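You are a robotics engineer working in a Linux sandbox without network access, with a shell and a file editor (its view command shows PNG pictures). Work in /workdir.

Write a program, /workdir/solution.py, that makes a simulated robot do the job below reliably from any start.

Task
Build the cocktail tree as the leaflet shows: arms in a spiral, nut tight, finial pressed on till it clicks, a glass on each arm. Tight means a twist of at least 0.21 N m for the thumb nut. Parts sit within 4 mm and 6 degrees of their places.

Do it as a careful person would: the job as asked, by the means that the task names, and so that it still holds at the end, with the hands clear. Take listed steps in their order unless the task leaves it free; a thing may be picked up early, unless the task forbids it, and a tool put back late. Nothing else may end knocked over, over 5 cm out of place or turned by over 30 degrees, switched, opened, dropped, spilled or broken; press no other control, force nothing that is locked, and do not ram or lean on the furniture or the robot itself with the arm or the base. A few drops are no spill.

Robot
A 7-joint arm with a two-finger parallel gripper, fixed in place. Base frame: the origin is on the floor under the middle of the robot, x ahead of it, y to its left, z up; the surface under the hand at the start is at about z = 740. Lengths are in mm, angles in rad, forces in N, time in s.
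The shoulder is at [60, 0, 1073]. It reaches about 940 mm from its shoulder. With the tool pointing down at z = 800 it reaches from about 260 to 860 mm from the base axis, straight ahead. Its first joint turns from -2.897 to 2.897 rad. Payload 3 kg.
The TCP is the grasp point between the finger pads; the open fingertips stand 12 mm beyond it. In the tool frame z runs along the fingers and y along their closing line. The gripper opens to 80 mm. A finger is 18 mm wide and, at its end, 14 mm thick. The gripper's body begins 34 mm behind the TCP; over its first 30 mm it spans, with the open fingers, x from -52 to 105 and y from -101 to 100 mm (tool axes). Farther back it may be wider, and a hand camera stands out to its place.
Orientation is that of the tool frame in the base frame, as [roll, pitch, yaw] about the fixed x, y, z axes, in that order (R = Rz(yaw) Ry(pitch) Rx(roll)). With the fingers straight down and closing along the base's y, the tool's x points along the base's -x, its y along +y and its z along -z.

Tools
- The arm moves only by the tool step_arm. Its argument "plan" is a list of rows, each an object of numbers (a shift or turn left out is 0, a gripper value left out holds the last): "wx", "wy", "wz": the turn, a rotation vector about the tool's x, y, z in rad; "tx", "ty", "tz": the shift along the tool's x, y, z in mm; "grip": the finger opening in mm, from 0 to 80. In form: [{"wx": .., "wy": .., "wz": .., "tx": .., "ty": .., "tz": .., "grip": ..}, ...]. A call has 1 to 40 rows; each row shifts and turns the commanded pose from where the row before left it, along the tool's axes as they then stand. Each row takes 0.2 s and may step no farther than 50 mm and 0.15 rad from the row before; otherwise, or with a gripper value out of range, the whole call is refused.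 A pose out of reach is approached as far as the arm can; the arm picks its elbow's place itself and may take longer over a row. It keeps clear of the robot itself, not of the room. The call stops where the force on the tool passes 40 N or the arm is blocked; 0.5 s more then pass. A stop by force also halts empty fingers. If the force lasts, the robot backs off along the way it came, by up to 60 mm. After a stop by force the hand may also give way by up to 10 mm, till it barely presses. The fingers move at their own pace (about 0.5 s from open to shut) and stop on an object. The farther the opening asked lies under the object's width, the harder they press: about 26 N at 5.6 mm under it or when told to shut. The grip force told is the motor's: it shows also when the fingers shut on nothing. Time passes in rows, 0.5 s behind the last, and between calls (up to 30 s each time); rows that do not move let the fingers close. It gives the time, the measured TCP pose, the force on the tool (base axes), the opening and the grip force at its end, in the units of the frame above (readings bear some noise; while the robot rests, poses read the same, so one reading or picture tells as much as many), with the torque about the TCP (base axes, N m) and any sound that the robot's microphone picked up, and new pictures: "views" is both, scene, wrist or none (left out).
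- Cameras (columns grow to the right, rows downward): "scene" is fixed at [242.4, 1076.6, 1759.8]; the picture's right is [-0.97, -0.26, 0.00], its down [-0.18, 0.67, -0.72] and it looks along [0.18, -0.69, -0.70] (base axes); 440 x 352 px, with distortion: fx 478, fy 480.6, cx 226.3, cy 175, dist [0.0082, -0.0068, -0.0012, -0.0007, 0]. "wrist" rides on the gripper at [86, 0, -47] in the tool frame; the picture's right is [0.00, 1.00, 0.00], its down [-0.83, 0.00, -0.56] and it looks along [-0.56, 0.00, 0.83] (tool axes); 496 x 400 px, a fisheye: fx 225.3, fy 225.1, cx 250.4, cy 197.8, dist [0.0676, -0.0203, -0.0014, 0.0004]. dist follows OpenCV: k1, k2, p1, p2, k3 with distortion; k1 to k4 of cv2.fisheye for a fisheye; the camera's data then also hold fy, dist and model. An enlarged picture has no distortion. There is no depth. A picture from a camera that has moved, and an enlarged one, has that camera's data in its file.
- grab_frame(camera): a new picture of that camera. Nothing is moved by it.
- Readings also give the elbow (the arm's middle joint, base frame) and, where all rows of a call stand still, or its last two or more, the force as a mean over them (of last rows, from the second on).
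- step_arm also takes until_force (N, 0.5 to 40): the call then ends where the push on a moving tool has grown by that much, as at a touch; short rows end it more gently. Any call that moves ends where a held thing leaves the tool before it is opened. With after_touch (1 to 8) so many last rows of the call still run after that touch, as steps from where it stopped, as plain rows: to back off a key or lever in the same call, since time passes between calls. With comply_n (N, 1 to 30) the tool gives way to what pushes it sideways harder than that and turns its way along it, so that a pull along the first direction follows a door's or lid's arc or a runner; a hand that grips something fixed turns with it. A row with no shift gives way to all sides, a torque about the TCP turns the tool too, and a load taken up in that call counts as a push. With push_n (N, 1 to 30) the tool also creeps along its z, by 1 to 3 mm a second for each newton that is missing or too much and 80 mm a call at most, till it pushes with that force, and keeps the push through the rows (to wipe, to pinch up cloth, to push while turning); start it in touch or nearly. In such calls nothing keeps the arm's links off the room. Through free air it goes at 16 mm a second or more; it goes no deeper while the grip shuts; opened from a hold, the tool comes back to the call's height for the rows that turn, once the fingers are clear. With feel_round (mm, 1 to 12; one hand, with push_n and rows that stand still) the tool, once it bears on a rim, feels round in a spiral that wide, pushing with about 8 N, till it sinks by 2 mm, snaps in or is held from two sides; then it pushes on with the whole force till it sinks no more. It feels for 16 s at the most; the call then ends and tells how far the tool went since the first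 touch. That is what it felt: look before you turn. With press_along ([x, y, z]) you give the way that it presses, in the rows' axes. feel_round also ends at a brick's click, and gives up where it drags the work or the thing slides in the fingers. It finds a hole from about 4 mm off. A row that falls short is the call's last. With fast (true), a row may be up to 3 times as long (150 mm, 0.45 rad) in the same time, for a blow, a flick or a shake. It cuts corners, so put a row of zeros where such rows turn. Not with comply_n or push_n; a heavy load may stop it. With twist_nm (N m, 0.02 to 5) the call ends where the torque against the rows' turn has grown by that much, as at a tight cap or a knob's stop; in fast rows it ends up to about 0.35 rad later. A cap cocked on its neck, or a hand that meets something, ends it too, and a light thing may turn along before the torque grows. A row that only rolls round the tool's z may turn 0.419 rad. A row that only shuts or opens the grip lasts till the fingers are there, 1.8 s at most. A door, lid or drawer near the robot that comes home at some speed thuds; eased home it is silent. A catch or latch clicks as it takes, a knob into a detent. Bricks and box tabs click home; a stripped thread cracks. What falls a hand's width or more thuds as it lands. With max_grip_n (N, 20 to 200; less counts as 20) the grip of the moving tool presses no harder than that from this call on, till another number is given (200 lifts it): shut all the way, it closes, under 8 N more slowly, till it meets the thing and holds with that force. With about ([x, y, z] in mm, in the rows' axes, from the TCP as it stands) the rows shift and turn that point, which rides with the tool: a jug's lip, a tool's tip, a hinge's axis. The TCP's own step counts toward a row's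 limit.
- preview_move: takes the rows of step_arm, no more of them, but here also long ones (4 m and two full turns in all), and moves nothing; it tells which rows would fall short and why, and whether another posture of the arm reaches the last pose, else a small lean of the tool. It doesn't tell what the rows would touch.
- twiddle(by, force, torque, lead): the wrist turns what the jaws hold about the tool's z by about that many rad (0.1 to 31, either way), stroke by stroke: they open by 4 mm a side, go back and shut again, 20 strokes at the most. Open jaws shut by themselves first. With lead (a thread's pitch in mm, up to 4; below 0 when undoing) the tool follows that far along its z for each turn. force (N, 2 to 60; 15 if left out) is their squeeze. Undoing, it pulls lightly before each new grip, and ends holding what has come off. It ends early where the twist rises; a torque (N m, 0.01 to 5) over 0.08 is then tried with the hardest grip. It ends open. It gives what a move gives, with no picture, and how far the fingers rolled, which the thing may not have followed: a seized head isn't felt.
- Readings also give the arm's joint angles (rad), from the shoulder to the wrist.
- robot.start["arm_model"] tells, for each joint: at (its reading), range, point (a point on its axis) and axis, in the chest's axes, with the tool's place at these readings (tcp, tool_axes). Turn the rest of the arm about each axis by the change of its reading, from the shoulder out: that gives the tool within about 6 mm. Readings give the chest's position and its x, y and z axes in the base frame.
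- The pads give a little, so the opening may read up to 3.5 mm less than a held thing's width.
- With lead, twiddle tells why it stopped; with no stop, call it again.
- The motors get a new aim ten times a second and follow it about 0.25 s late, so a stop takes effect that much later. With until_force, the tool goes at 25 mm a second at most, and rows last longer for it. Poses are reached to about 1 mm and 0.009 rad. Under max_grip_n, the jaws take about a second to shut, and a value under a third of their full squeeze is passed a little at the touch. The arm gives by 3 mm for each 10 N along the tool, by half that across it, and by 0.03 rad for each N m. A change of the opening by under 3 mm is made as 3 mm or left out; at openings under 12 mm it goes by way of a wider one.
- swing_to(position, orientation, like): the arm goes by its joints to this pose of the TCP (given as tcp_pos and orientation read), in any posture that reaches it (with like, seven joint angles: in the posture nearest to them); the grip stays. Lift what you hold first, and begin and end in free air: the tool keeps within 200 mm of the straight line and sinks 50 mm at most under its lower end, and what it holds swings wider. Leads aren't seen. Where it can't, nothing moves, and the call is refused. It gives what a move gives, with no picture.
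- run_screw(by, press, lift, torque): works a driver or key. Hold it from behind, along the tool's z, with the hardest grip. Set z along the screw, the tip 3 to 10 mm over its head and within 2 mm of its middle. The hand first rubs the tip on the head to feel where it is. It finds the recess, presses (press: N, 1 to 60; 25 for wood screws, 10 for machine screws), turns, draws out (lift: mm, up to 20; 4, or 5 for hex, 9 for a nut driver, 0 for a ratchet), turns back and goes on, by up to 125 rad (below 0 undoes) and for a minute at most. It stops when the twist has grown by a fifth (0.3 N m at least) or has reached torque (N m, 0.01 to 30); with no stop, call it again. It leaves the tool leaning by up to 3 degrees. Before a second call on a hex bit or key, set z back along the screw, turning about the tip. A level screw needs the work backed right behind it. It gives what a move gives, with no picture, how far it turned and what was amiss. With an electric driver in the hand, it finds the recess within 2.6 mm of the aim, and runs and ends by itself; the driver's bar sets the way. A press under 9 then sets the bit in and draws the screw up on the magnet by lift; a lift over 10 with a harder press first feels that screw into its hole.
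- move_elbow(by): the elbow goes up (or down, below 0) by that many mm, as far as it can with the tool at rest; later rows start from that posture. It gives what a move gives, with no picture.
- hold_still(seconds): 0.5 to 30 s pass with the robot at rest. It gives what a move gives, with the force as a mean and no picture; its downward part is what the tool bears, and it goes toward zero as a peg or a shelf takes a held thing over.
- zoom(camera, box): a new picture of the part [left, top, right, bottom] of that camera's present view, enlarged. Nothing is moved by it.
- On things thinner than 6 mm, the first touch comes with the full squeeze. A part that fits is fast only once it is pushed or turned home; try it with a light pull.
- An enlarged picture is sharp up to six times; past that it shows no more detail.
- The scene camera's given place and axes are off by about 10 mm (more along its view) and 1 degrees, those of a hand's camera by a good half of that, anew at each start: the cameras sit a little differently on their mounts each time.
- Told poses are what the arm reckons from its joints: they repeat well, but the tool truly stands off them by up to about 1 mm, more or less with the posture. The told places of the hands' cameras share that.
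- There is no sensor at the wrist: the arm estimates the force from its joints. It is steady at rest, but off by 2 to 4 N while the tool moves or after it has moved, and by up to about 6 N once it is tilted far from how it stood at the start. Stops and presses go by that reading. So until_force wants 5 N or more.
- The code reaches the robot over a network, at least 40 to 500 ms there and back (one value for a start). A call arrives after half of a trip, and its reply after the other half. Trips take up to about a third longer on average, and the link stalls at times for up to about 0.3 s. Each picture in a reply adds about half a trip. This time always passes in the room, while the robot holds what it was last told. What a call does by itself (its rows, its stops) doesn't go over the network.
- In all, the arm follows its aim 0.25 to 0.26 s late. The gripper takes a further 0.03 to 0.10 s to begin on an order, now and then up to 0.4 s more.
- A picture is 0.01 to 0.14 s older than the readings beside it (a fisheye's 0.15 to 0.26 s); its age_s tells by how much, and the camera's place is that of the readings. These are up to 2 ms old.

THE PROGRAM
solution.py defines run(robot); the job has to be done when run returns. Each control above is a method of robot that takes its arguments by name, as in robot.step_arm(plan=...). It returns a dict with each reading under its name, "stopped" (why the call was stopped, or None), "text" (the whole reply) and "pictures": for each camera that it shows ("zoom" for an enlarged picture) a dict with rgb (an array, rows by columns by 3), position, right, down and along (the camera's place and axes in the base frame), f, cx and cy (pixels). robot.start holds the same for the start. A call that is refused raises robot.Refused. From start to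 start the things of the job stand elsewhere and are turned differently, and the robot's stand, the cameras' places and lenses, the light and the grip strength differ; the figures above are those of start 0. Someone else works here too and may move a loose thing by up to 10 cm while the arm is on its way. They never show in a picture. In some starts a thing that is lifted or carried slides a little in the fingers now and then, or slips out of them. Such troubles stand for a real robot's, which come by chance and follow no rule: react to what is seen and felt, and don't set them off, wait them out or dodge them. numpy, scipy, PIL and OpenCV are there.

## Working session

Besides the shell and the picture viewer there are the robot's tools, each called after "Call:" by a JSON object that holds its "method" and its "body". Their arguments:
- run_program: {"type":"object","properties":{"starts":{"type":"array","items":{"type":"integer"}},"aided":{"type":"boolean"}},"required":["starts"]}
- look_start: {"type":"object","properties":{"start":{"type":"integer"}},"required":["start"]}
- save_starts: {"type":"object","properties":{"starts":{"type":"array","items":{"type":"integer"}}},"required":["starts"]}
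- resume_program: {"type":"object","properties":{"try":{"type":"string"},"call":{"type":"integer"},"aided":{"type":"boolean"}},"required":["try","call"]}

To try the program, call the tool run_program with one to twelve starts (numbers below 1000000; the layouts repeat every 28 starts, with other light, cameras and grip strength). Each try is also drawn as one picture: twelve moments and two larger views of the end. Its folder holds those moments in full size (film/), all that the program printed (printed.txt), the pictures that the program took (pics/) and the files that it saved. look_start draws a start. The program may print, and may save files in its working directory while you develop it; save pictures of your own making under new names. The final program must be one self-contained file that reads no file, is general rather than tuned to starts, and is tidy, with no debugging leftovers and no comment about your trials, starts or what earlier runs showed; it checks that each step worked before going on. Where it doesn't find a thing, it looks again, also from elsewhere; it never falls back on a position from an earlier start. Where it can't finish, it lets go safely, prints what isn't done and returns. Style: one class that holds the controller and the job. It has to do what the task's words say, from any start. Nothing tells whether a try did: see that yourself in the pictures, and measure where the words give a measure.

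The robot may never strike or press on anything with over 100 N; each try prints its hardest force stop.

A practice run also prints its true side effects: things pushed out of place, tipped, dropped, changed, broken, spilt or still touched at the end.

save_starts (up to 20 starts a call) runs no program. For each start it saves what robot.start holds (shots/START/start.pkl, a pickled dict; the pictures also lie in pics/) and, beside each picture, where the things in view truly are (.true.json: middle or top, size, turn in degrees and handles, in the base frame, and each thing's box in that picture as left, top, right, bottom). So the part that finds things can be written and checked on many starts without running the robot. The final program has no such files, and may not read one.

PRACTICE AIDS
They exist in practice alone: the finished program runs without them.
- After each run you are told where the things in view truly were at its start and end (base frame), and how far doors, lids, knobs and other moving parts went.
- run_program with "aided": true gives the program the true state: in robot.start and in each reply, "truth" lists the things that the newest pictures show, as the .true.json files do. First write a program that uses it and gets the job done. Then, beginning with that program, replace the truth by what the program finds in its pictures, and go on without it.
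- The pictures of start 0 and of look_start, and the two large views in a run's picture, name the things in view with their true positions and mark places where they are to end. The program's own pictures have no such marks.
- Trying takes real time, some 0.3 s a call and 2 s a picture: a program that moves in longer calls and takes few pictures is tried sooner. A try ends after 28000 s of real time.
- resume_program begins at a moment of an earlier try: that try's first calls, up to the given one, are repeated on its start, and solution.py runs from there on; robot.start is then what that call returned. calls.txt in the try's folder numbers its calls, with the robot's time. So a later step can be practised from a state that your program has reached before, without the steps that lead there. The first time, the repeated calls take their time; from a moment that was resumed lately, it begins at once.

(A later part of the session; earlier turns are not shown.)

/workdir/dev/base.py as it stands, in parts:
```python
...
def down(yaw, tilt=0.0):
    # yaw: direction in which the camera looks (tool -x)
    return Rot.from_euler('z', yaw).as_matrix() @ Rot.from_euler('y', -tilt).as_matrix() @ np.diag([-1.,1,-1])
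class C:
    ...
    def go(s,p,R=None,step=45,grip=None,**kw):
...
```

View /workdir/runs/003_start0/pics/001_zoom.png

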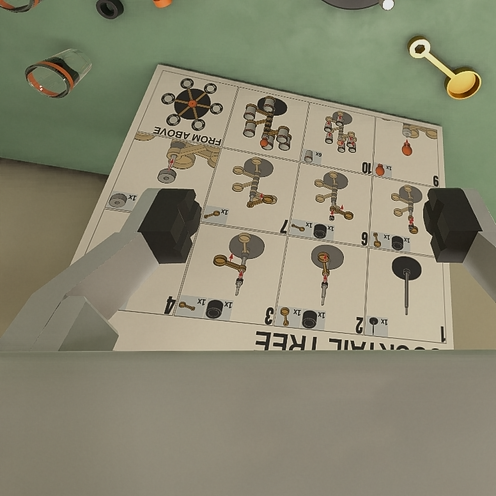

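View /workdir/runs/003_start0/pics/002_zoom.png

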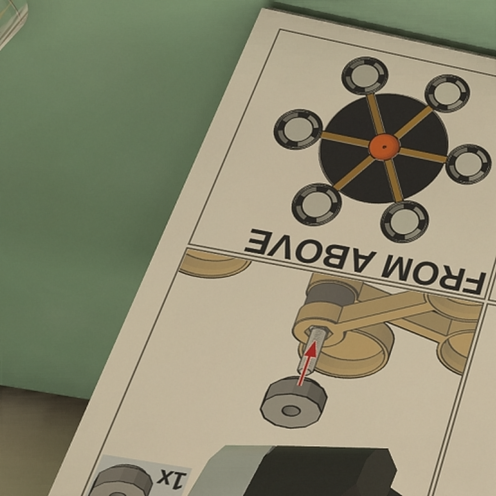

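View /workdir/runs/003_start0/pics/004_zoom.png

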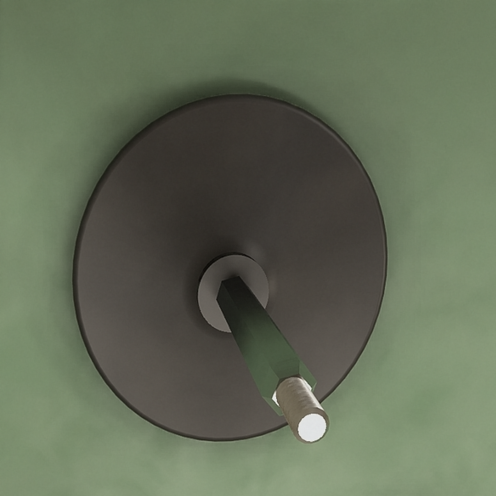

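```bash
cd /workdir; cat dev/base.py > solution.py; cat >> solution.py <<'E'
def run(robot):
    c=C(robot)
    c.go([600,-90,1100],down(-0.17,0.65))
    print(c.r['text'])
    r=robot.grab_frame(camera='wrist')
    for y in (50,120,190):
        for x in (140,200,260,320):
            robot.zoom(camera='wrist',box=[x,y,x+75,y+75])
E
```

```text
(no output)
```

Call:
{"method": "run_program", "body": {"starts": [0]}}

```text
start 0: the program ran to its end; ended at 12 s after 14 calls; force stops 0; side effects: none; picture: runs/004_start0/film.png
truly, at the start (base frame, mm): tree arm middle [506.0, 488.0, 746.0], turned -107.0 degrees; banded shooter glass middle [408.0, -235.0, 768.0], turned 66.0 degrees; tree spacer middle [352.0, -143.0, 747.0], turned -42.0 degrees; tree arm middle [495.0, 315.0, 746.0], turned -116.0 degrees; banded shooter glass middle [647.0, -388.0, 768.0], turned -94.0 degrees; tree spacer middle [307.0, -76.0, 747.0], turned 42.0 degrees; tree arm middle [384.0, 93.0, 746.0], turned -125.0 degrees; banded shooter glass middle [384.0, -351.0, 768.0], turned 40.0 degrees; tree spacer middle [331.0, -35.0, 747.0], turned 144.0 degrees; tree arm middle [654.0, 409.0, 746.0], turned -37.0 degrees; banded shooter glass middle [539.0, -375.0, 768.0], turned 145.0 degrees; tree spacer middle [516.0, -447.0, 747.0], turned 134.0 degrees; tree arm middle [746.0, 257.0, 746.0], turned 17.0 degrees; banded shooter glass middle [643.0, -538.0, 768.0], turned -81.0 degrees; tree spacer middle [573.0, -313.0, 747.0], turned 126.0 degrees; tree arm middle [655.0, 105.0, 746.0], turned 52.0 degrees
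truly, at the end (base frame, mm): tree arm middle [506.0, 488.0, 746.0], turned -107.0 degrees; banded shooter glass middle [408.0, -235.0, 768.0], turned 66.0 degrees; tree spacer middle [352.0, -143.0, 747.0], turned -42.0 degrees; tree arm middle [495.0, 315.0, 746.0], turned -116.0 degrees; banded shooter glass middle [647.0, -388.0, 768.0], turned -94.0 degrees; tree spacer middle [307.0, -76.0, 747.0], turned 42.0 degrees; tree arm middle [384.0, 93.0, 746.0], turned -125.0 degrees; banded shooter glass middle [384.0, -351.0, 768.0], turned 40.0 degrees; tree spacer middle [331.0, -35.0, 747.0], turned 144.0 degrees; tree arm middle [654.0, 409.0, 746.0], turned -37.0 degrees; banded shooter glass middle [539.0, -375.0, 768.0], turned 145.0 degrees; tree spacer middle [516.0, -447.0, 747.0], turned 134.0 degrees; tree arm middle [746.0, 257.0, 746.0], turned 17.0 degrees; banded shooter glass middle [643.0, -538.0, 768.0], turned -81.0 degrees; tree spacer middle [573.0, -313.0, 747.0], turned 126.0 degrees; tree arm middle [655.0, 105.0, 746.0], turned 52.0 degrees
go [ 600  -90 1100] -> [600.1, -90.2, 1100.7] [-3.14, 0.651, 2.974] None [0.4, 1.4, -1.6] 80.1 [0.024, -0.239, -0.204, 2.512, -0.161, 0.215, 0.12]
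time_s: 1.8
tcp_pos: [600.1, -90.2, 1100.7]
orientation: [-3.14, 0.651, 2.974]
ft_force: [0.4, 1.4, -1.6]
moment: [-0.42, -0.29, 0.0]
finger_gap: 80.1
grip_force: 0.0
joint angles: [0.024, -0.239, -0.204, 2.512, -0.161, 0.215, 0.12]
elbow: [64.0, -17.1, 1399.0]
joints allow a turn about the tool's z of: [2.793, -4.538]
chest position: [0.0, 0.1, 1073.1]
chest axes: [[1.0, 0.0, 0.0], [0.0, 1.0, 0.0], [0.0, 0.0, 1.0]]
```

```bash
cd /workdir; ls runs/004_start0/pics; cat > dev/mt.py <<'E'
import sys,cv2,numpy as np,glob
# usage: mt.py out cols size [rot] files...
out,cols,size=sys.argv[1],int(sys.argv[2]),int(sys.argv[3]); fs=sys.argv[4:]
rot=False
if fs[0]=='rot': rot=True; fs=fs[1:]
ims=[]
for f in fs:
    a=cv2.imread(f)
    if rot: a=a[::-1,::-1].copy()
    s=size/max(a.shape[:2]); a=cv2.resize(a,None,fx=s,fy=s,interpolation=cv2.INTER_AREA if s<1 else cv2.INTER_CUBIC)
    ims.append((a,f))
H=max(a.shape[0] for a,_ in ims)
o=[]
for a,f in ims:
    b=np.zeros((H,size,3),np.uint8); b[:a.shape[0],:a.shape[1]]=a[:,:size]
    cv2.putText(b,f.split('/')[-1][:-4],(3,14),0,.45,(0,255,255),1); o.append(b)
while len(o)%cols: o.append(np.zeros_like(o[0]))
cv2.imwrite(out,np.vstack([np.hstack(o[i:i+cols]) for i in range(0,len(o),cols)]))
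E
python3 dev/mt.py v/a.png 4 480 rot $(ls -r runs/004_start0/pics/*zoom.png)
```

```text
000_scene.json
000_scene.png
000_wrist.json
000_wrist.png
002_wrist.json
002_wrist.png
003_zoom.json
003_zoom.png
004_zoom.json
004_zoom.png
005_zoom.json
005_zoom.png
006_zoom.json
006_zoom.png
008_zoom.json
008_zoom.png
009_zoom.json
009_zoom.png
010_zoom.json
010_zoom.png
011_zoom.json
011_zoom.png
012_zoom.json
012_zoom.png
013_zoom.json
013_zoom.png
014_zoom.json
014_zoom.png
016_zoom.json
016_zoom.png
```

View /workdir/v/a.png

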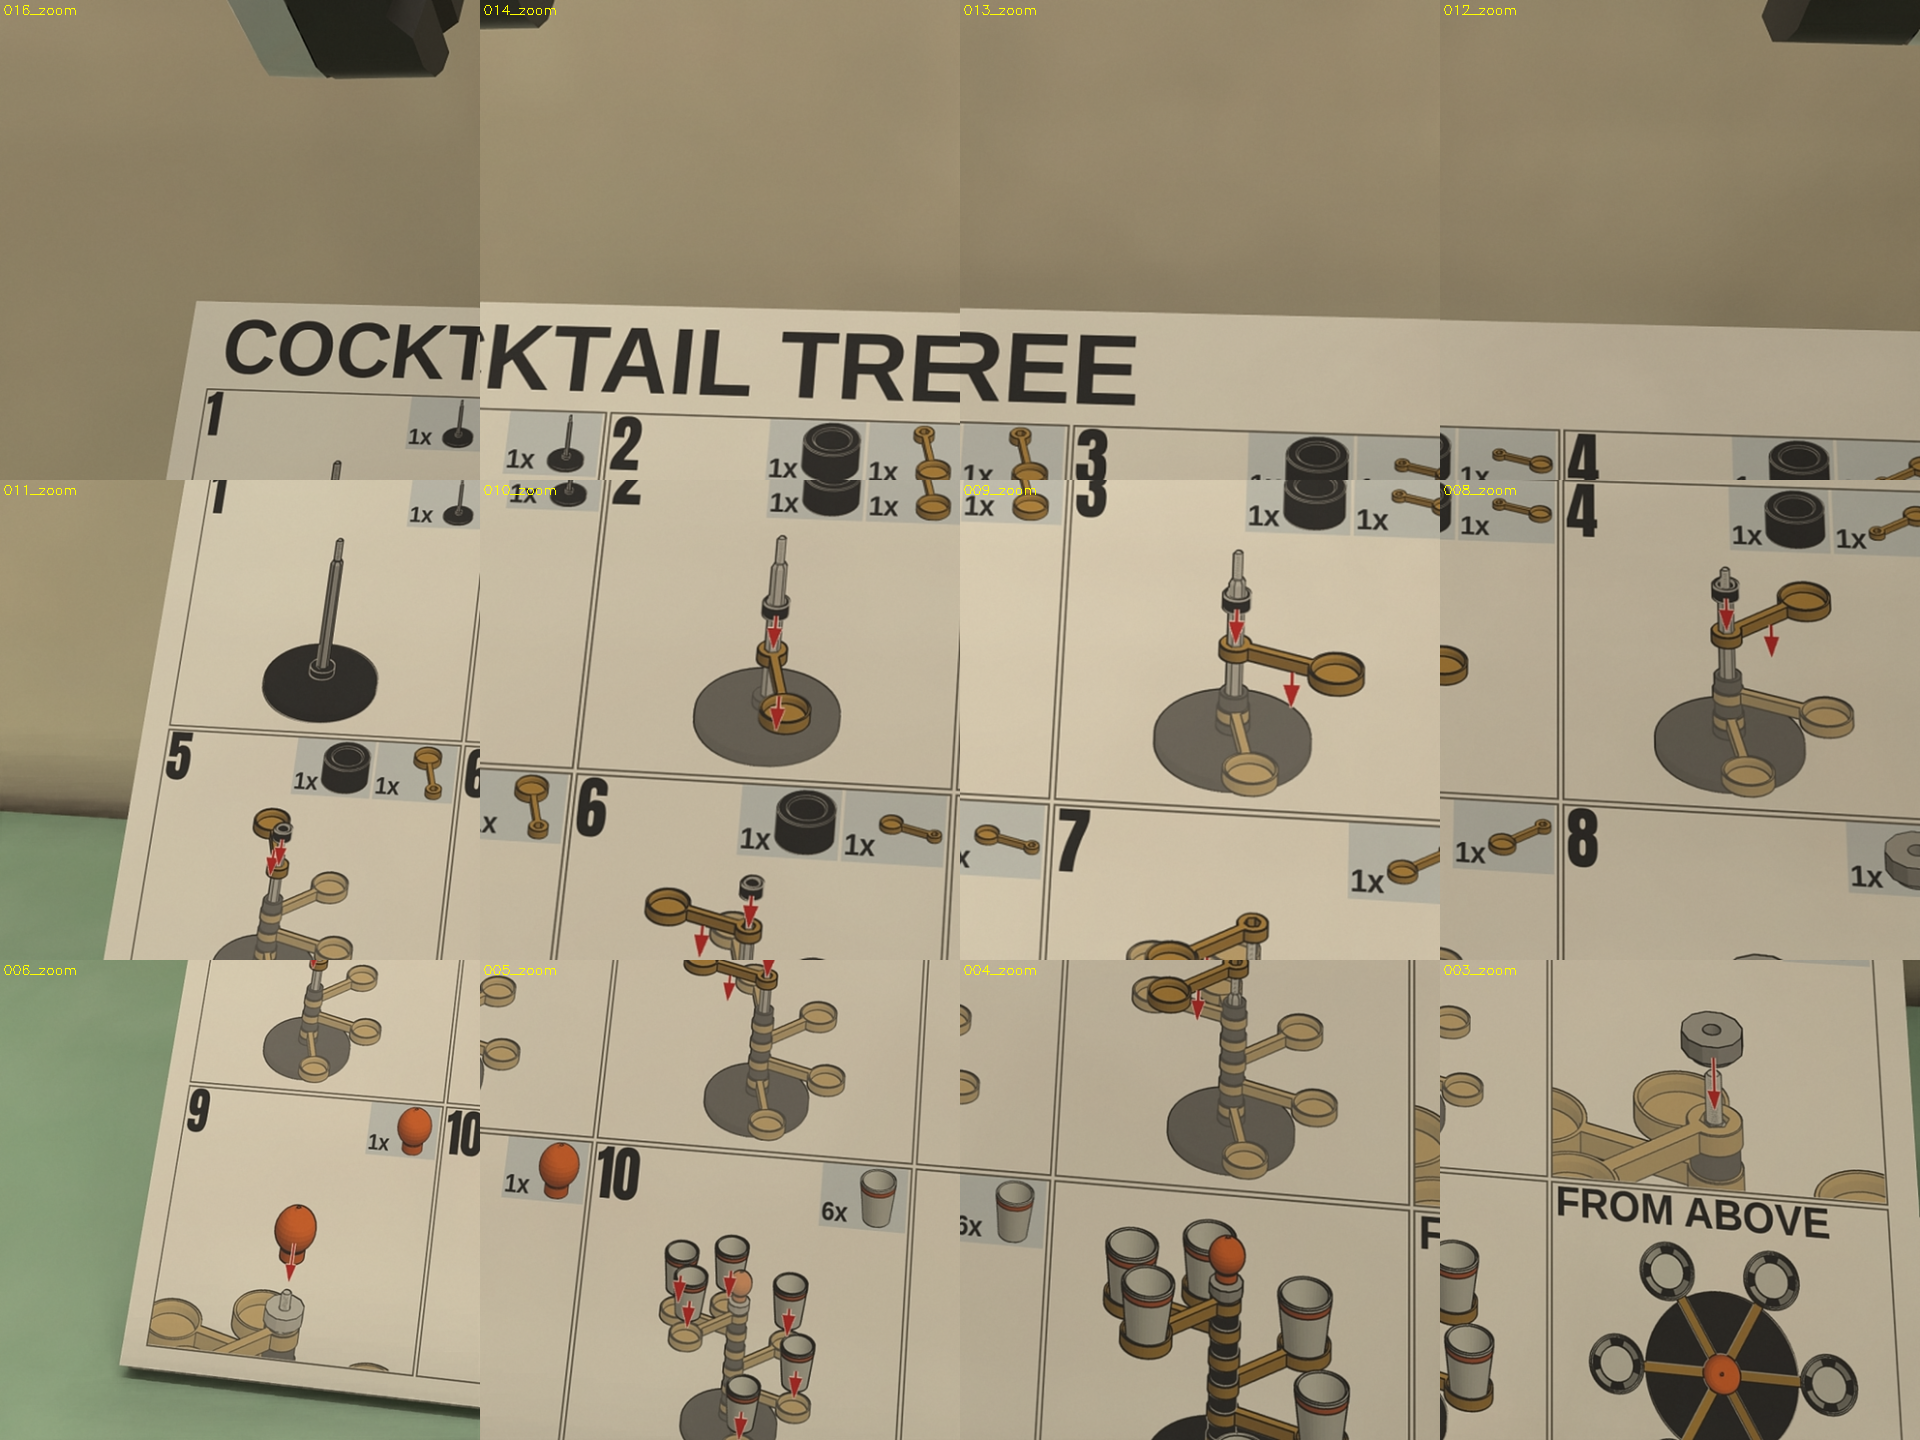

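```bash
cd /workdir; cat >> dev/base.py <<'E'
def axes(p): return np.array([p['right'],p['down'],p['along']],float).T
def ray(p,uv):
    uv=np.atleast_2d(np.array(uv,float))
    x=(uv[:,0]-p['cx'])/p['f']; y=(uv[:,1]-p['cy'])/p.get('fy',p['f'])
    if p.get('model')=='fisheye':
        td=np.hypot(x,y); t=td.copy(); k=p['dist']
        for _ in range(10):
            t2=t*t
            t-= (t*(1+t2*(k[0]+t2*(k[1]+t2*(k[2]+t2*k[3]))))-td)/(1+t2*(3*k[0]+t2*(5*k[1]+t2*(7*k[2]+9*t2*k[3]))))
        s=np.sin(t)/np.maximum(td,1e-9); d=np.c_[x*s,y*s,np.cos(t)]
    else:
        d=np.c_[x,y,np.ones_like(x)]; d/=np.linalg.norm(d,axis=1)[:,None]
    return d@axes(p).T
def proj(p,X):
    c=(np.atleast_2d(X)-np.array(p['position']))@axes(p)
    if p.get('model')=='fisheye':
        r=np.hypot(c[:,0],c[:,1]); t=np.arctan2(r,c[:,2]); k=p['dist']; t2=t*t
        s=t*(1+t2*(k[0]+t2*(k[1]+t2*(k[2]+t2*k[3]))))/np.maximum(r,1e-9)
    else: s=1/c[:,2]
    return np.c_[c[:,0]*s*p['f']+p['cx'],c[:,1]*s*p.get('fy',p['f'])+p['cy']]
def onz(p,uv,z):
    d=ray(p,uv); o=np.array(p['position'],float)
    return o+d*((z-o[2])/d[:,2])[:,None]
def zoom_at(c,X,rad,wp):
    # wp: any wrist picture (intrinsics)
    q=dict(wp); R=c.R; q['position']=c.p+R@[86,0,-47]
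    q['right']=R@[0,1,0]; q['down']=R@[-.829,0,-.559]; q['along']=R@[-.559,0,.829]
    X=np.array(X,float)
    pts=X+rad*np.array([q['right'],-q['right'],q['down'],-q['down']])
    uv=proj(q,pts); b=[*uv.min(0),*uv.max(0)]
    b=[int(max(0,b[0])),int(max(0,b[1])),int(min(496,b[2]+1)),int(min(400,b[3]+1))]
    r=c.robot.zoom(camera='wrist',box=b); print('zoom',b,r['text'])
    return r['pictures']['zoom']
E
cat > t.py <<'E'
exec(open('dev/base.py').read())
import json
z=json.load(open('runs/003_start0/pics/004_zoom.json')); print(z)
s=json.load(open('runs/003_start0/pics/005_zoom.json'))
w=json.load(open('runs/003_start0/pics/000_wrist.json'))
print(onz(z,[[75,270],[386,262],[230,95],[220,440]],746))
for zz in (900,920,930,940,950): print(onz(z,[[312,427]],zz))
print(onz(w,[[138,124]],765),onz(w,[[22,91]],750))
E
python3 t.py
```

```text
{'position': [458.9, -65.5, 1099.1], 'right': [0.0016, 1.0, 0.0], 'down': [0.8286, -0.0013, 0.5598], 'along': [0.5598, -0.0009, -0.8286], 'f': 782.4, 'cx': 141.8, 'cy': 664.5, 'age_s': 0.217}
[[503.99454694 -92.71620575 746.        ]
 [501.28525847  33.12814654 746.        ]
 [446.57419056 -33.28398261 746.        ]
 [573.90893303 -30.01183949 746.        ]]
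[[520.4375364  -22.22559221 900.        ]]
[[514.2559657 -26.5725945 920.       ]]
[[511.16518034 -28.74609564 930.        ]]
[[508.07439499 -30.91959679 940.        ]]
[[504.98360963 -33.09309793 950.        ]]
[[ 542.28485863 -244.56241309  765.        ]] [[ 436.81317189 -520.72432591  750.        ]]
```

```bash
cd /workdir; cat dev/base.py > solution.py; cat >> solution.py <<'E'
def run(robot):
    c=C(robot); wp=robot.start['pictures']['wrist']
    def look(X,rad,yaw,dist,tilt=0.0,ang=0.45):
        # put X at angle ang from tool z, at dist from the camera
        R=down(yaw,tilt)
        p=np.array(X)-R@(np.array([86,0,-47])+dist*np.array([-np.sin(ang),0,np.cos(ang)]))
        c.go(p,R)
        return zoom_at(c,X,rad,wp)
    T=[506,-31,935]
    for yaw,tilt,d,a in ((0,0,110,.6),(1.0,0,110,.6),(-1.0,0,110,.6),(-2.0,0,110,.6),(2.0,0,110,.6),(0,0,150,0.1),(0,0,130,.85),(0,0.4,120,.65)):
        look(T,28,yaw,d,tilt,a)
    c.go([506,-31,1020],down(0))
    zoom_at(c,[506,-31,750],70,wp)
    c.go([550,105,1000],down(0))
    look([655,105,746],70,0,150,0,0.3)
    look([655,105,746],70,-0.8,130,0,0.7)
    c.go([550,105,1020],down(0))
    c.go([550,-250,1020],down(0))
    look([542,-245,760],32,0,130,0,0.6)
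    look([542,-245,760],32,0,150,0,0.2)
    look([573,-313,747],22,0,150,0,0.3)
    look([647,-388,768],42,0,150,0,0.6)
    look([437,-520,745],30,-.8,150,0,0.2)
    look([437,-520,745],30,-.8,120,0,0.6)
E
```

```text
(no output)
```

Call:
{"method": "run_program", "body": {"starts": [0]}}

```text
start 0: the program crashed; ended at 55 s after 35 calls; force stops 0; side effects: none; picture: runs/005_start0/film.png
truly, at the start (base frame, mm): tree arm middle [506.0, 488.0, 746.0], turned -107.0 degrees; banded shooter glass middle [408.0, -235.0, 768.0], turned 66.0 degrees; tree spacer middle [352.0, -143.0, 747.0], turned -42.0 degrees; tree arm middle [495.0, 315.0, 746.0], turned -116.0 degrees; banded shooter glass middle [647.0, -388.0, 768.0], turned -94.0 degrees; tree spacer middle [307.0, -76.0, 747.0], turned 42.0 degrees; tree arm middle [384.0, 93.0, 746.0], turned -125.0 degrees; banded shooter glass middle [384.0, -351.0, 768.0], turned 40.0 degrees; tree spacer middle [331.0, -35.0, 747.0], turned 144.0 degrees; tree arm middle [654.0, 409.0, 746.0], turned -37.0 degrees; banded shooter glass middle [539.0, -375.0, 768.0], turned 145.0 degrees; tree spacer middle [516.0, -447.0, 747.0], turned 134.0 degrees; tree arm middle [746.0, 257.0, 746.0], turned 17.0 degrees; banded shooter glass middle [643.0, -538.0, 768.0], turned -81.0 degrees; tree spacer middle [573.0, -313.0, 747.0], turned 126.0 degrees; tree arm middle [655.0, 105.0, 746.0], turned 52.0 degrees
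truly, at the end (base frame, mm): tree arm middle [506.0, 488.0, 746.0], turned -107.0 degrees; tree spacer middle [352.0, -143.0, 747.0], turned -42.0 degrees; tree arm middle [495.0, 315.0, 746.0], turned -116.0 degrees; banded shooter glass middle [647.0, -388.0, 768.0], turned -94.0 degrees; tree spacer middle [307.0, -76.0, 747.0], turned 42.0 degrees; tree arm middle [384.0, 93.0, 746.0], turned -125.0 degrees; tree spacer middle [331.0, -35.0, 747.0], turned 144.0 degrees; tree arm middle [654.0, 409.0, 746.0], turned -37.0 degrees; banded shooter glass middle [539.0, -375.0, 768.0], turned 145.0 degrees; tree spacer middle [516.0, -447.0, 747.0], turned 134.0 degrees; tree arm middle [746.0, 257.0, 746.0], turned 17.0 degrees; banded shooter glass middle [643.0, -538.0, 768.0], turned -81.0 degrees; tree spacer middle [573.0, -313.0, 747.0], turned 126.0 degrees; tree arm middle [655.0, 105.0, 746.0], turned 52.0 degrees; thumb nut middle [437.0, -525.0, 747.0], turned 83.0 degrees; peach finial middle [547.0, -248.0, 754.0], turned -24.0 degrees
0.5] 80.1 [-1.983, -1.246, 1.861, 1.74, 1.285, 1.244, -0.487]
zoom [147, 41, 351, 237] 1.95 times; it has an f, cx and cy of its own
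go [656.6 103.4 798.4] -> [656.0, 103.5, 797.5] [3.135, 0.005, 2.337] None [0.7, 0.8, 0.9] 80.1 [-1.878, -1.307, 1.881, 1.895, 1.412, 1.192, 0.244]
zoom [136, 105, 365, 332] 1.79 times; it has an f, cx and cy of its own
go [ 550  105 1020] -> [550.8, 103.1, 1020.4] [3.138, 0.003, -3.14] None [-0.7, 0.0, -2.3] 80.1 [-1.422, -1.021, 1.368, 2.217, 1.019, 1.391, -0.506]
go [ 550 -250 1020] -> [551.7, -250.2, 1020.4] [3.14, -0.004, -3.137] None [-0.1, 0.3, -0.5] 80.1 [-2.239, -0.81, 1.539, 2.058, 0.86, 1.269, -1.058]
go [ 554.6 -245.   820.3] -> [554.0, -244.9, 820.3] [-3.14, -0.004, -3.138] None [-1.1, 1.2, -0.8] 80.1 [-2.464, -0.981, 1.981, 2.112, 1.185, 0.963, -1.189]
zoom [196, 146, 305, 255] 4.40 times; it has an f, cx and cy of its own
go [ 598.2 -245.   860. ] -> [598.0, -245.1, 861.0] [-3.142, 0.004, 3.136] None [-2.2, 1.0, 1.2] 80.1 [-2.48, -0.977, 1.936, 1.984, 1.105, 1.051, -1.08]
zoom [201, 65, 300, 156] 4.46 times; it has an f, cx and cy of its own
go [ 614.7 -313.   843.3] -> [615.4, -312.4, 842.1] [3.142, -0.004, -3.14] None [-2.6, 1.0, -0.2] 80.1 [-2.704, -1.065, 2.005, 1.792, 1.108, 1.089, -1.124]
zoom [215, 100, 284, 165] 6.77 times; it has an f, cx and cy of its own
go [ 648.3 -388.   844.8] -> [647.8, -388.6, 845.5] [3.14, 0.006, 3.139] None [-0.8, 0.5, -0.1] 80.1 [-2.859, -1.452, 1.731, 1.464, 1.44, 1.424, -1.162]
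zoom [189, 137, 313, 261] 3.83 times; it has an f, cx and cy of its own
go [ 476.2 -560.3  845. ] -> [636.0, -400.5, 845.9] [-3.14, 0.004, 3.084] None [-1.6, 1.0, 0.3] 80.1 [-2.859, -1.646, 1.545, 1.48, 1.651, 1.588, -1.138]
Traceback (most recent call last):
  File "solution.py", line 85, in run
    look([437,-520,745],30,-.8,150,0,0.2)
    ~~~~^^^^^^^^^^^^^^^^^^^^^^^^^^^^^^^^^
  File "solution.py", line 70, in look
    return zoom_at(c,X,rad,wp)
  File "solution.py", line 61, in zoom_at
    r=c.robot.zoom(camera='wrist',box=b); print('zoom',b,r['text'])
Refused: -18 is not a number from 0 to 400
```

```bash
cd /workdir; cat runs/005_start0/printed.txt | head -24; python3 dev/mt.py v/a.png 4 480 $(ls runs/005_start0/pics/*zoom.png)
```

```text
go [529.9 -31.  978.8] -> [529.6, -31.4, 978.4] [-3.14, -0.003, 3.14] None [0.5, 2.5, 0.8] 80.1 [0.138, -0.099, -0.206, 2.443, -0.03, 0.798, -0.044]
zoom [194, 143, 308, 257] 4.19 times; it has an f, cx and cy of its own
go [518.9 -10.9 978.8] -> [519.2, -10.9, 979.0] [3.141, 0.003, -2.141] None [-1.0, -0.3, -0.9] 80.1 [0.211, -0.136, -0.234, 2.484, -0.042, 0.791, -0.993]
zoom [194, 142, 308, 255] 4.20 times; it has an f, cx and cy of its own
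go [518.9 -51.1 978.8] -> [519.1, -50.5, 978.9] [3.14, -0.001, 2.134] None [-1.3, 1.0, -0.1] 80.1 [0.019, -0.126, -0.129, 2.475, -0.019, 0.792, 0.911]
zoom [192, 143, 306, 256] 4.20 times; it has an f, cx and cy of its own
go [496.1 -52.7 978.8] -> [496.3, -53.6, 978.4] [3.138, 0.003, 1.145] None [-0.2, -0.4, -0.1] 80.1 [-0.075, -0.19, -0.047, 2.548, -0.019, 0.78, 1.89]
zoom [192, 141, 306, 256] 4.16 times; it has an f, cx and cy of its own
go [496.1  -9.3 978.8] -> [495.7, -32.2, 977.9] [-3.141, 0.003, 0.071] None [0.0, 1.9, -1.6] 80.1 [-1.723, -1.721, 1.25, 2.419, 1.424, 1.897, 2.07]
zoom [196, 167, 303, 274] 4.42 times; it has an f, cx and cy of its own
go [ 577.   -31.  1037.3] -> [577.1, -31.8, 1038.3] [3.14, -0.002, -3.14] None [-0.8, 1.2, -0.9] 80.1 [-1.735, -0.983, 1.375, 2.138, 0.974, 1.412, -0.742]
zoom [207, 49, 296, 127] 4.83 times; it has an f, cx and cy of its own
go [494.3 -31.  973.8] -> [493.7, -30.5, 973.2] [3.14, 0.002, 3.14] None [0.4, 1.4, 1.6] 80.1 [-1.515, -1.038, 1.346, 2.473, 1.066, 1.288, -0.833]
zoom [200, 208, 299, 303] 4.64 times; it has an f, cx and cy of its own
go [499.4 -31.  984.9] -> [500.1, -31.9, 985.3] [-3.142, 0.403, 3.14] None [1.4, 0.6, -1.0] 80.1 [-1.337, -1.091, 1.295, 2.672, 1.468, 1.021, -1.012]
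zoom [199, 156, 305, 261] 4.51 times; it has an f, cx and cy of its own
go [ 506  -31 1020] -> [505.7, -30.2, 1020.0] [-3.135, -0.002, 3.142] None [-0.4, 0.8, -1.7] 80.1 [-1.52, -1.026, 1.26, 2.389, 0.974, 1.367, -0.792]
zoom [202, 80, 300, 173] 4.62 times; it has an f, cx and cy of its own
go [ 550  105 1000] -> [549.7, 105.6, 1000.0] [-3.14, -0.007, 3.14] None [-0.1, -0.5, -0.8] 80.1 [-1.44, -1.075, 1.401, 2.227, 1.073, 1.401, -0.522]
go [696.7 105.  842.3] -> [698.2, 105.8, 843.3] [3.14, 0.0, -3.142] None [-1.2, 1.5, -0.5] 80.1 [-1.983, -1.246, 1.861, 1.74, 1.285, 1.244, -0.487]
zoom [147, 41, 351, 237] 1.95 times; it has an f, cx and cy of its own
go [656.6 103.4 798.4] -> [656.0, 103.5, 797.5] [3.135, 0.005, 2.337] None [0.7, 0.8, 0.9] 80.1 [-1.878, -1.307, 1.881, 1.895, 1.412, 1.192, 0.244]
zoom [136, 105, 365, 332] 1.79 times; it has an f, cx and cy of its own
go [ 550  105 1020] -> [550.8, 103.1, 1020.4] [3.138, 0.003, -3.14] None [-0.7, 0.0, -2.3] 80.1 [-1.422, -1.021, 1.368, 2.217, 1.019, 1.391, -0.506]
```

View /workdir/v/a.png

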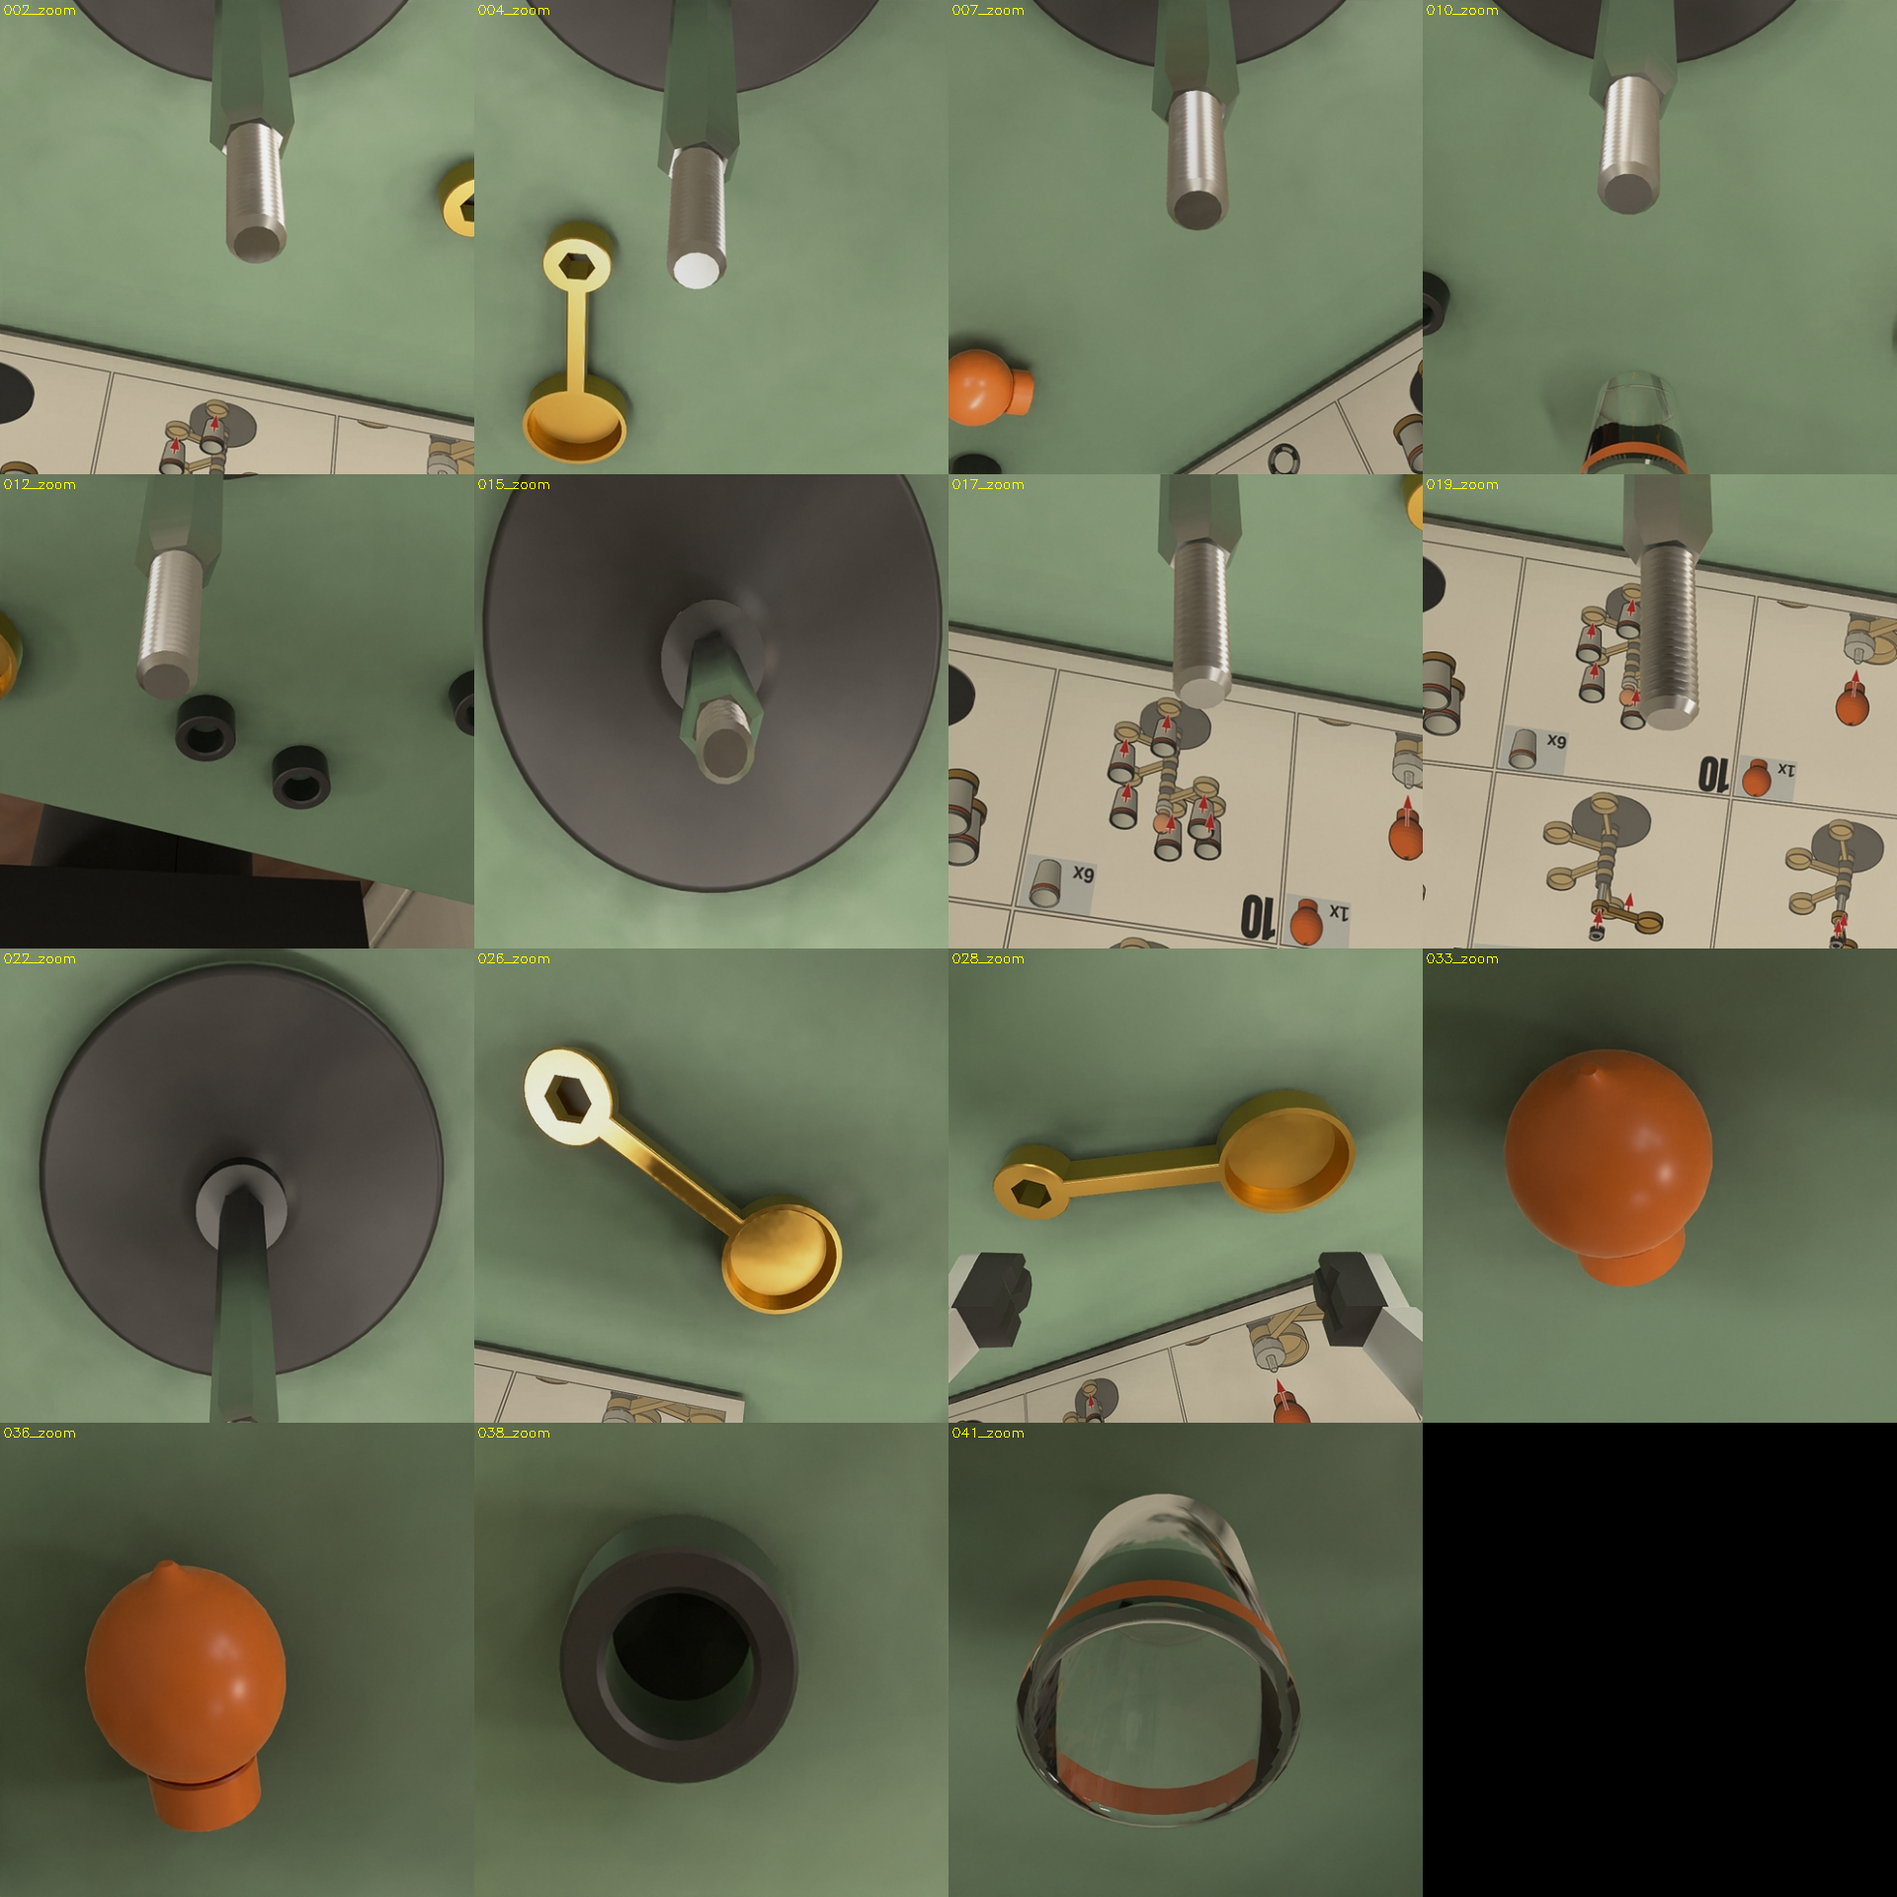

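```bash
cd /workdir; cat > t.py <<'E'
exec(open('dev/base.py').read())
import json,pickle,glob
from scipy.optimize import least_squares
D='runs/005_start0/pics/'
s=496/480
tips={'002':(260,247),'004':(705-480,274),'007':(1212-960,213),'010':(1649-1440,196),'012':(168,690-480),'015':(734-480,762-480),'017':(1216-960,702-480),'019':(1688-1440,728-480)}
P={k:json.load(open(D+k+'_zoom.json')) for k in tips}
def corr(p,x):
    q=dict(p); A=axes(p); q['position']=np.array(p['position'])+A@x[:3]; A=A@Rot.from_rotvec(x[3:6]).as_matrix()
    q['right'],q['down'],q['along']=A.T; return q
def res(x):
    r=[(proj(corr(P[k],x),x[6:9])[0]-((np.array(v)+.5)*s-.5))/P[k]['f']*110 for k,v in tips.items()]
    return np.r_[np.concatenate(r),x[3:6]/.01*.3,x[:3]/5*.3]
o=least_squares(res,[0,0,0,0,0,0,506,-31,935]); print(o.x.round(3)); print(o.fun.round(2))
for s in range(20):
    t={}
    for c in('scene','wrist'):
        for th in json.load(open(f'shots/{s}/pics/000_{c}.true.json'))['things']:
            t[(th['name'],tuple(th['centre']))]=th
    from collections import Counter
    print(s,Counter((k[0],tuple(v['foot_top_z']),v['tilt']) for k,v in t.items()))
print([ (v['name'],v['size'],v['foot_top_z']) for v in t.values()])
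E
python3 t.py; cat shots/*/pics/*.true.json | grep -o '"name": "[a-z ]*"' | sort | uniq -c;  grep -ho '{"name": "\(thumb\|peach\|[a-z ]*base\)[^}]*}' shots/*/pics/*.true.json
```

```text
[ 3.34500e+00  5.13000e-01 -8.17100e+00 -3.00000e-03  1.00000e-03
 -3.00000e-03  5.07648e+02 -2.50540e+01  9.36973e+02]
[ 0.01  0.03 -0.07 -0.14 -0.01 -0.    0.07 -0.04 -0.07  0.16 -0.02  0.
  0.06  0.11  0.04 -0.11 -0.08  0.04 -0.09  0.2   0.03 -0.49]
0 Counter({('tree arm', (740.0, 752.0), 0): 6, ('banded shooter glass', (740.0, 796.0), 0): 5, ('tree spacer', (740.0, 754.0), 0): 5})
1 Counter({('tree arm', (740.0, 752.0), 0): 6, ('banded shooter glass', (740.0, 796.0), 0): 5, ('tree spacer', (740.0, 754.0), 0): 5})
2 Counter({('tree arm', (740.0, 752.0), 0): 6, ('banded shooter glass', (740.0, 796.0), 0): 5, ('tree spacer', (740.0, 754.0), 0): 5})
3 Counter({('tree arm', (740.0, 752.0), 0): 6, ('banded shooter glass', (740.0, 796.0), 0): 5, ('tree spacer', (740.0, 754.0), 0): 5})
4 Counter({('tree arm', (740.0, 752.0), 0): 6, ('banded shooter glass', (740.0, 796.0), 0): 5, ('tree spacer', (740.0, 754.0), 0): 5})
5 Counter({('tree arm', (740.0, 752.0), 0): 6, ('banded shooter glass', (740.0, 796.0), 0): 5, ('tree spacer', (740.0, 754.0), 0): 5})
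6 Counter({('tree arm', (740.0, 752.0), 0): 6, ('banded shooter glass', (740.0, 796.0), 0): 6, ('tree spacer', (740.0, 754.0), 0): 4})
7 Counter({('tree arm', (740.0, 752.0), 0): 6, ('banded shooter glass', (740.0, 796.0), 0): 5, ('tree spacer', (740.0, 754.0), 0): 5})
8 Counter({('tree arm', (740.0, 752.0), 0): 6, ('banded shooter glass', (740.0, 796.0), 0): 5, ('tree spacer', (740.0, 754.0), 0): 5})
9 Counter({('tree arm', (740.0, 752.0), 0): 6, ('banded shooter glass', (740.0, 796.0), 0): 5, ('tree spacer', (740.0, 754.0), 0): 5})
10 Counter({('tree arm', (740.0, 752.0), 0): 6, ('banded shooter glass', (740.0, 796.0), 0): 5, ('tree spacer', (740.0, 754.0), 0): 5})
11 Counter({('tree arm', (740.0, 752.0), 0): 6, ('banded shooter glass', (740.0, 796.0), 0): 5, ('tree spacer', (740.0, 754.0), 0): 5})
12 Counter({('tree arm', (740.0, 752.0), 0): 6, ('banded shooter glass', (740.0, 796.0), 0): 5, ('tree spacer', (740.0, 754.0), 0): 5})
13 Counter({('tree arm', (740.0, 752.0), 0): 6, ('banded shooter glass', (740.0, 796.0), 0): 5, ('tree spacer', (740.0, 754.0), 0): 5})
14 Counter({('tree arm', (740.0, 752.0), 0): 6, ('banded shooter glass', (740.0, 796.0), 0): 5, ('tree spacer', (740.0, 754.0), 0): 5})
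15 Counter({('tree arm', (740.0, 752.0), 0): 6, ('banded shooter glass', (740.0, 796.0), 0): 5, ('tree spacer', (740.0, 754.0), 0): 5})
16 Counter({('tree arm', (740.0, 752.0), 0): 6, ('banded shooter glass', (740.0, 796.0), 0): 5, ('tree spacer', (740.0, 754.0), 0): 5})
17 Counter({('tree arm', (740.0, 752.0), 0): 6, ('banded shooter glass', (740.0, 796.0), 0): 5, ('tree spacer', (740.0, 754.0), 0): 5})
18 Counter({('tree arm', (740.0, 752.0), 0): 6, ('banded shooter glass', (740.0, 796.0), 0): 5, ('tree spacer', (740.0, 754.0), 0): 5})
19 Counter({('tree arm', (740.0, 752.0), 0): 6, ('banded shooter glass', (740.0, 796.0), 0): 5, ('tree spacer', (740.0, 754.0), 0): 5})
[('tree arm', [126.0, 47.0, 12.0], [740.0, 752.0]), ('banded shooter glass', [47.0, 47.0, 56.0], [740.0, 796.0]), ('tree spacer', [24.0, 23.0, 14.0], [740.0, 754.0]), ('tree arm', [126.0, 47.0, 12.0], [740.0, 752.0]), ('banded shooter glass', [47.0, 47.0, 56.0], [740.0, 796.0]), ('tree spacer', [24.0, 23.0, 14.0], [740.0, 754.0]), ('tree arm', [126.0, 47.0, 12.0], [740.0, 752.0]), ('banded shooter glass', [47.0, 47.0, 56.0], [740.0, 796.0]), ('tree spacer', [24.0, 23.0, 14.0], [740.0, 754.0]), ('tree arm', [126.0, 47.0, 12.0], [740.0, 752.0]), ('banded shooter glass', [47.0, 47.0, 56.0], [740.0, 796.0]), ('tree spacer', [24.0, 23.0, 14.0], [740.0, 754.0]), ('tree arm', [126.0, 47.0, 12.0], [740.0, 752.0]), ('banded shooter glass', [47.0, 47.0, 56.0], [740.0, 796.0]), ('tree spacer', [24.0, 23.0, 14.0], [740.0, 754.0]), ('tree arm', [126.0, 47.0, 12.0], [740.0, 752.0])]
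    202 "name": "banded shooter glass"
    240 "name": "tree arm"
    198 "name": "tree spacer"
```

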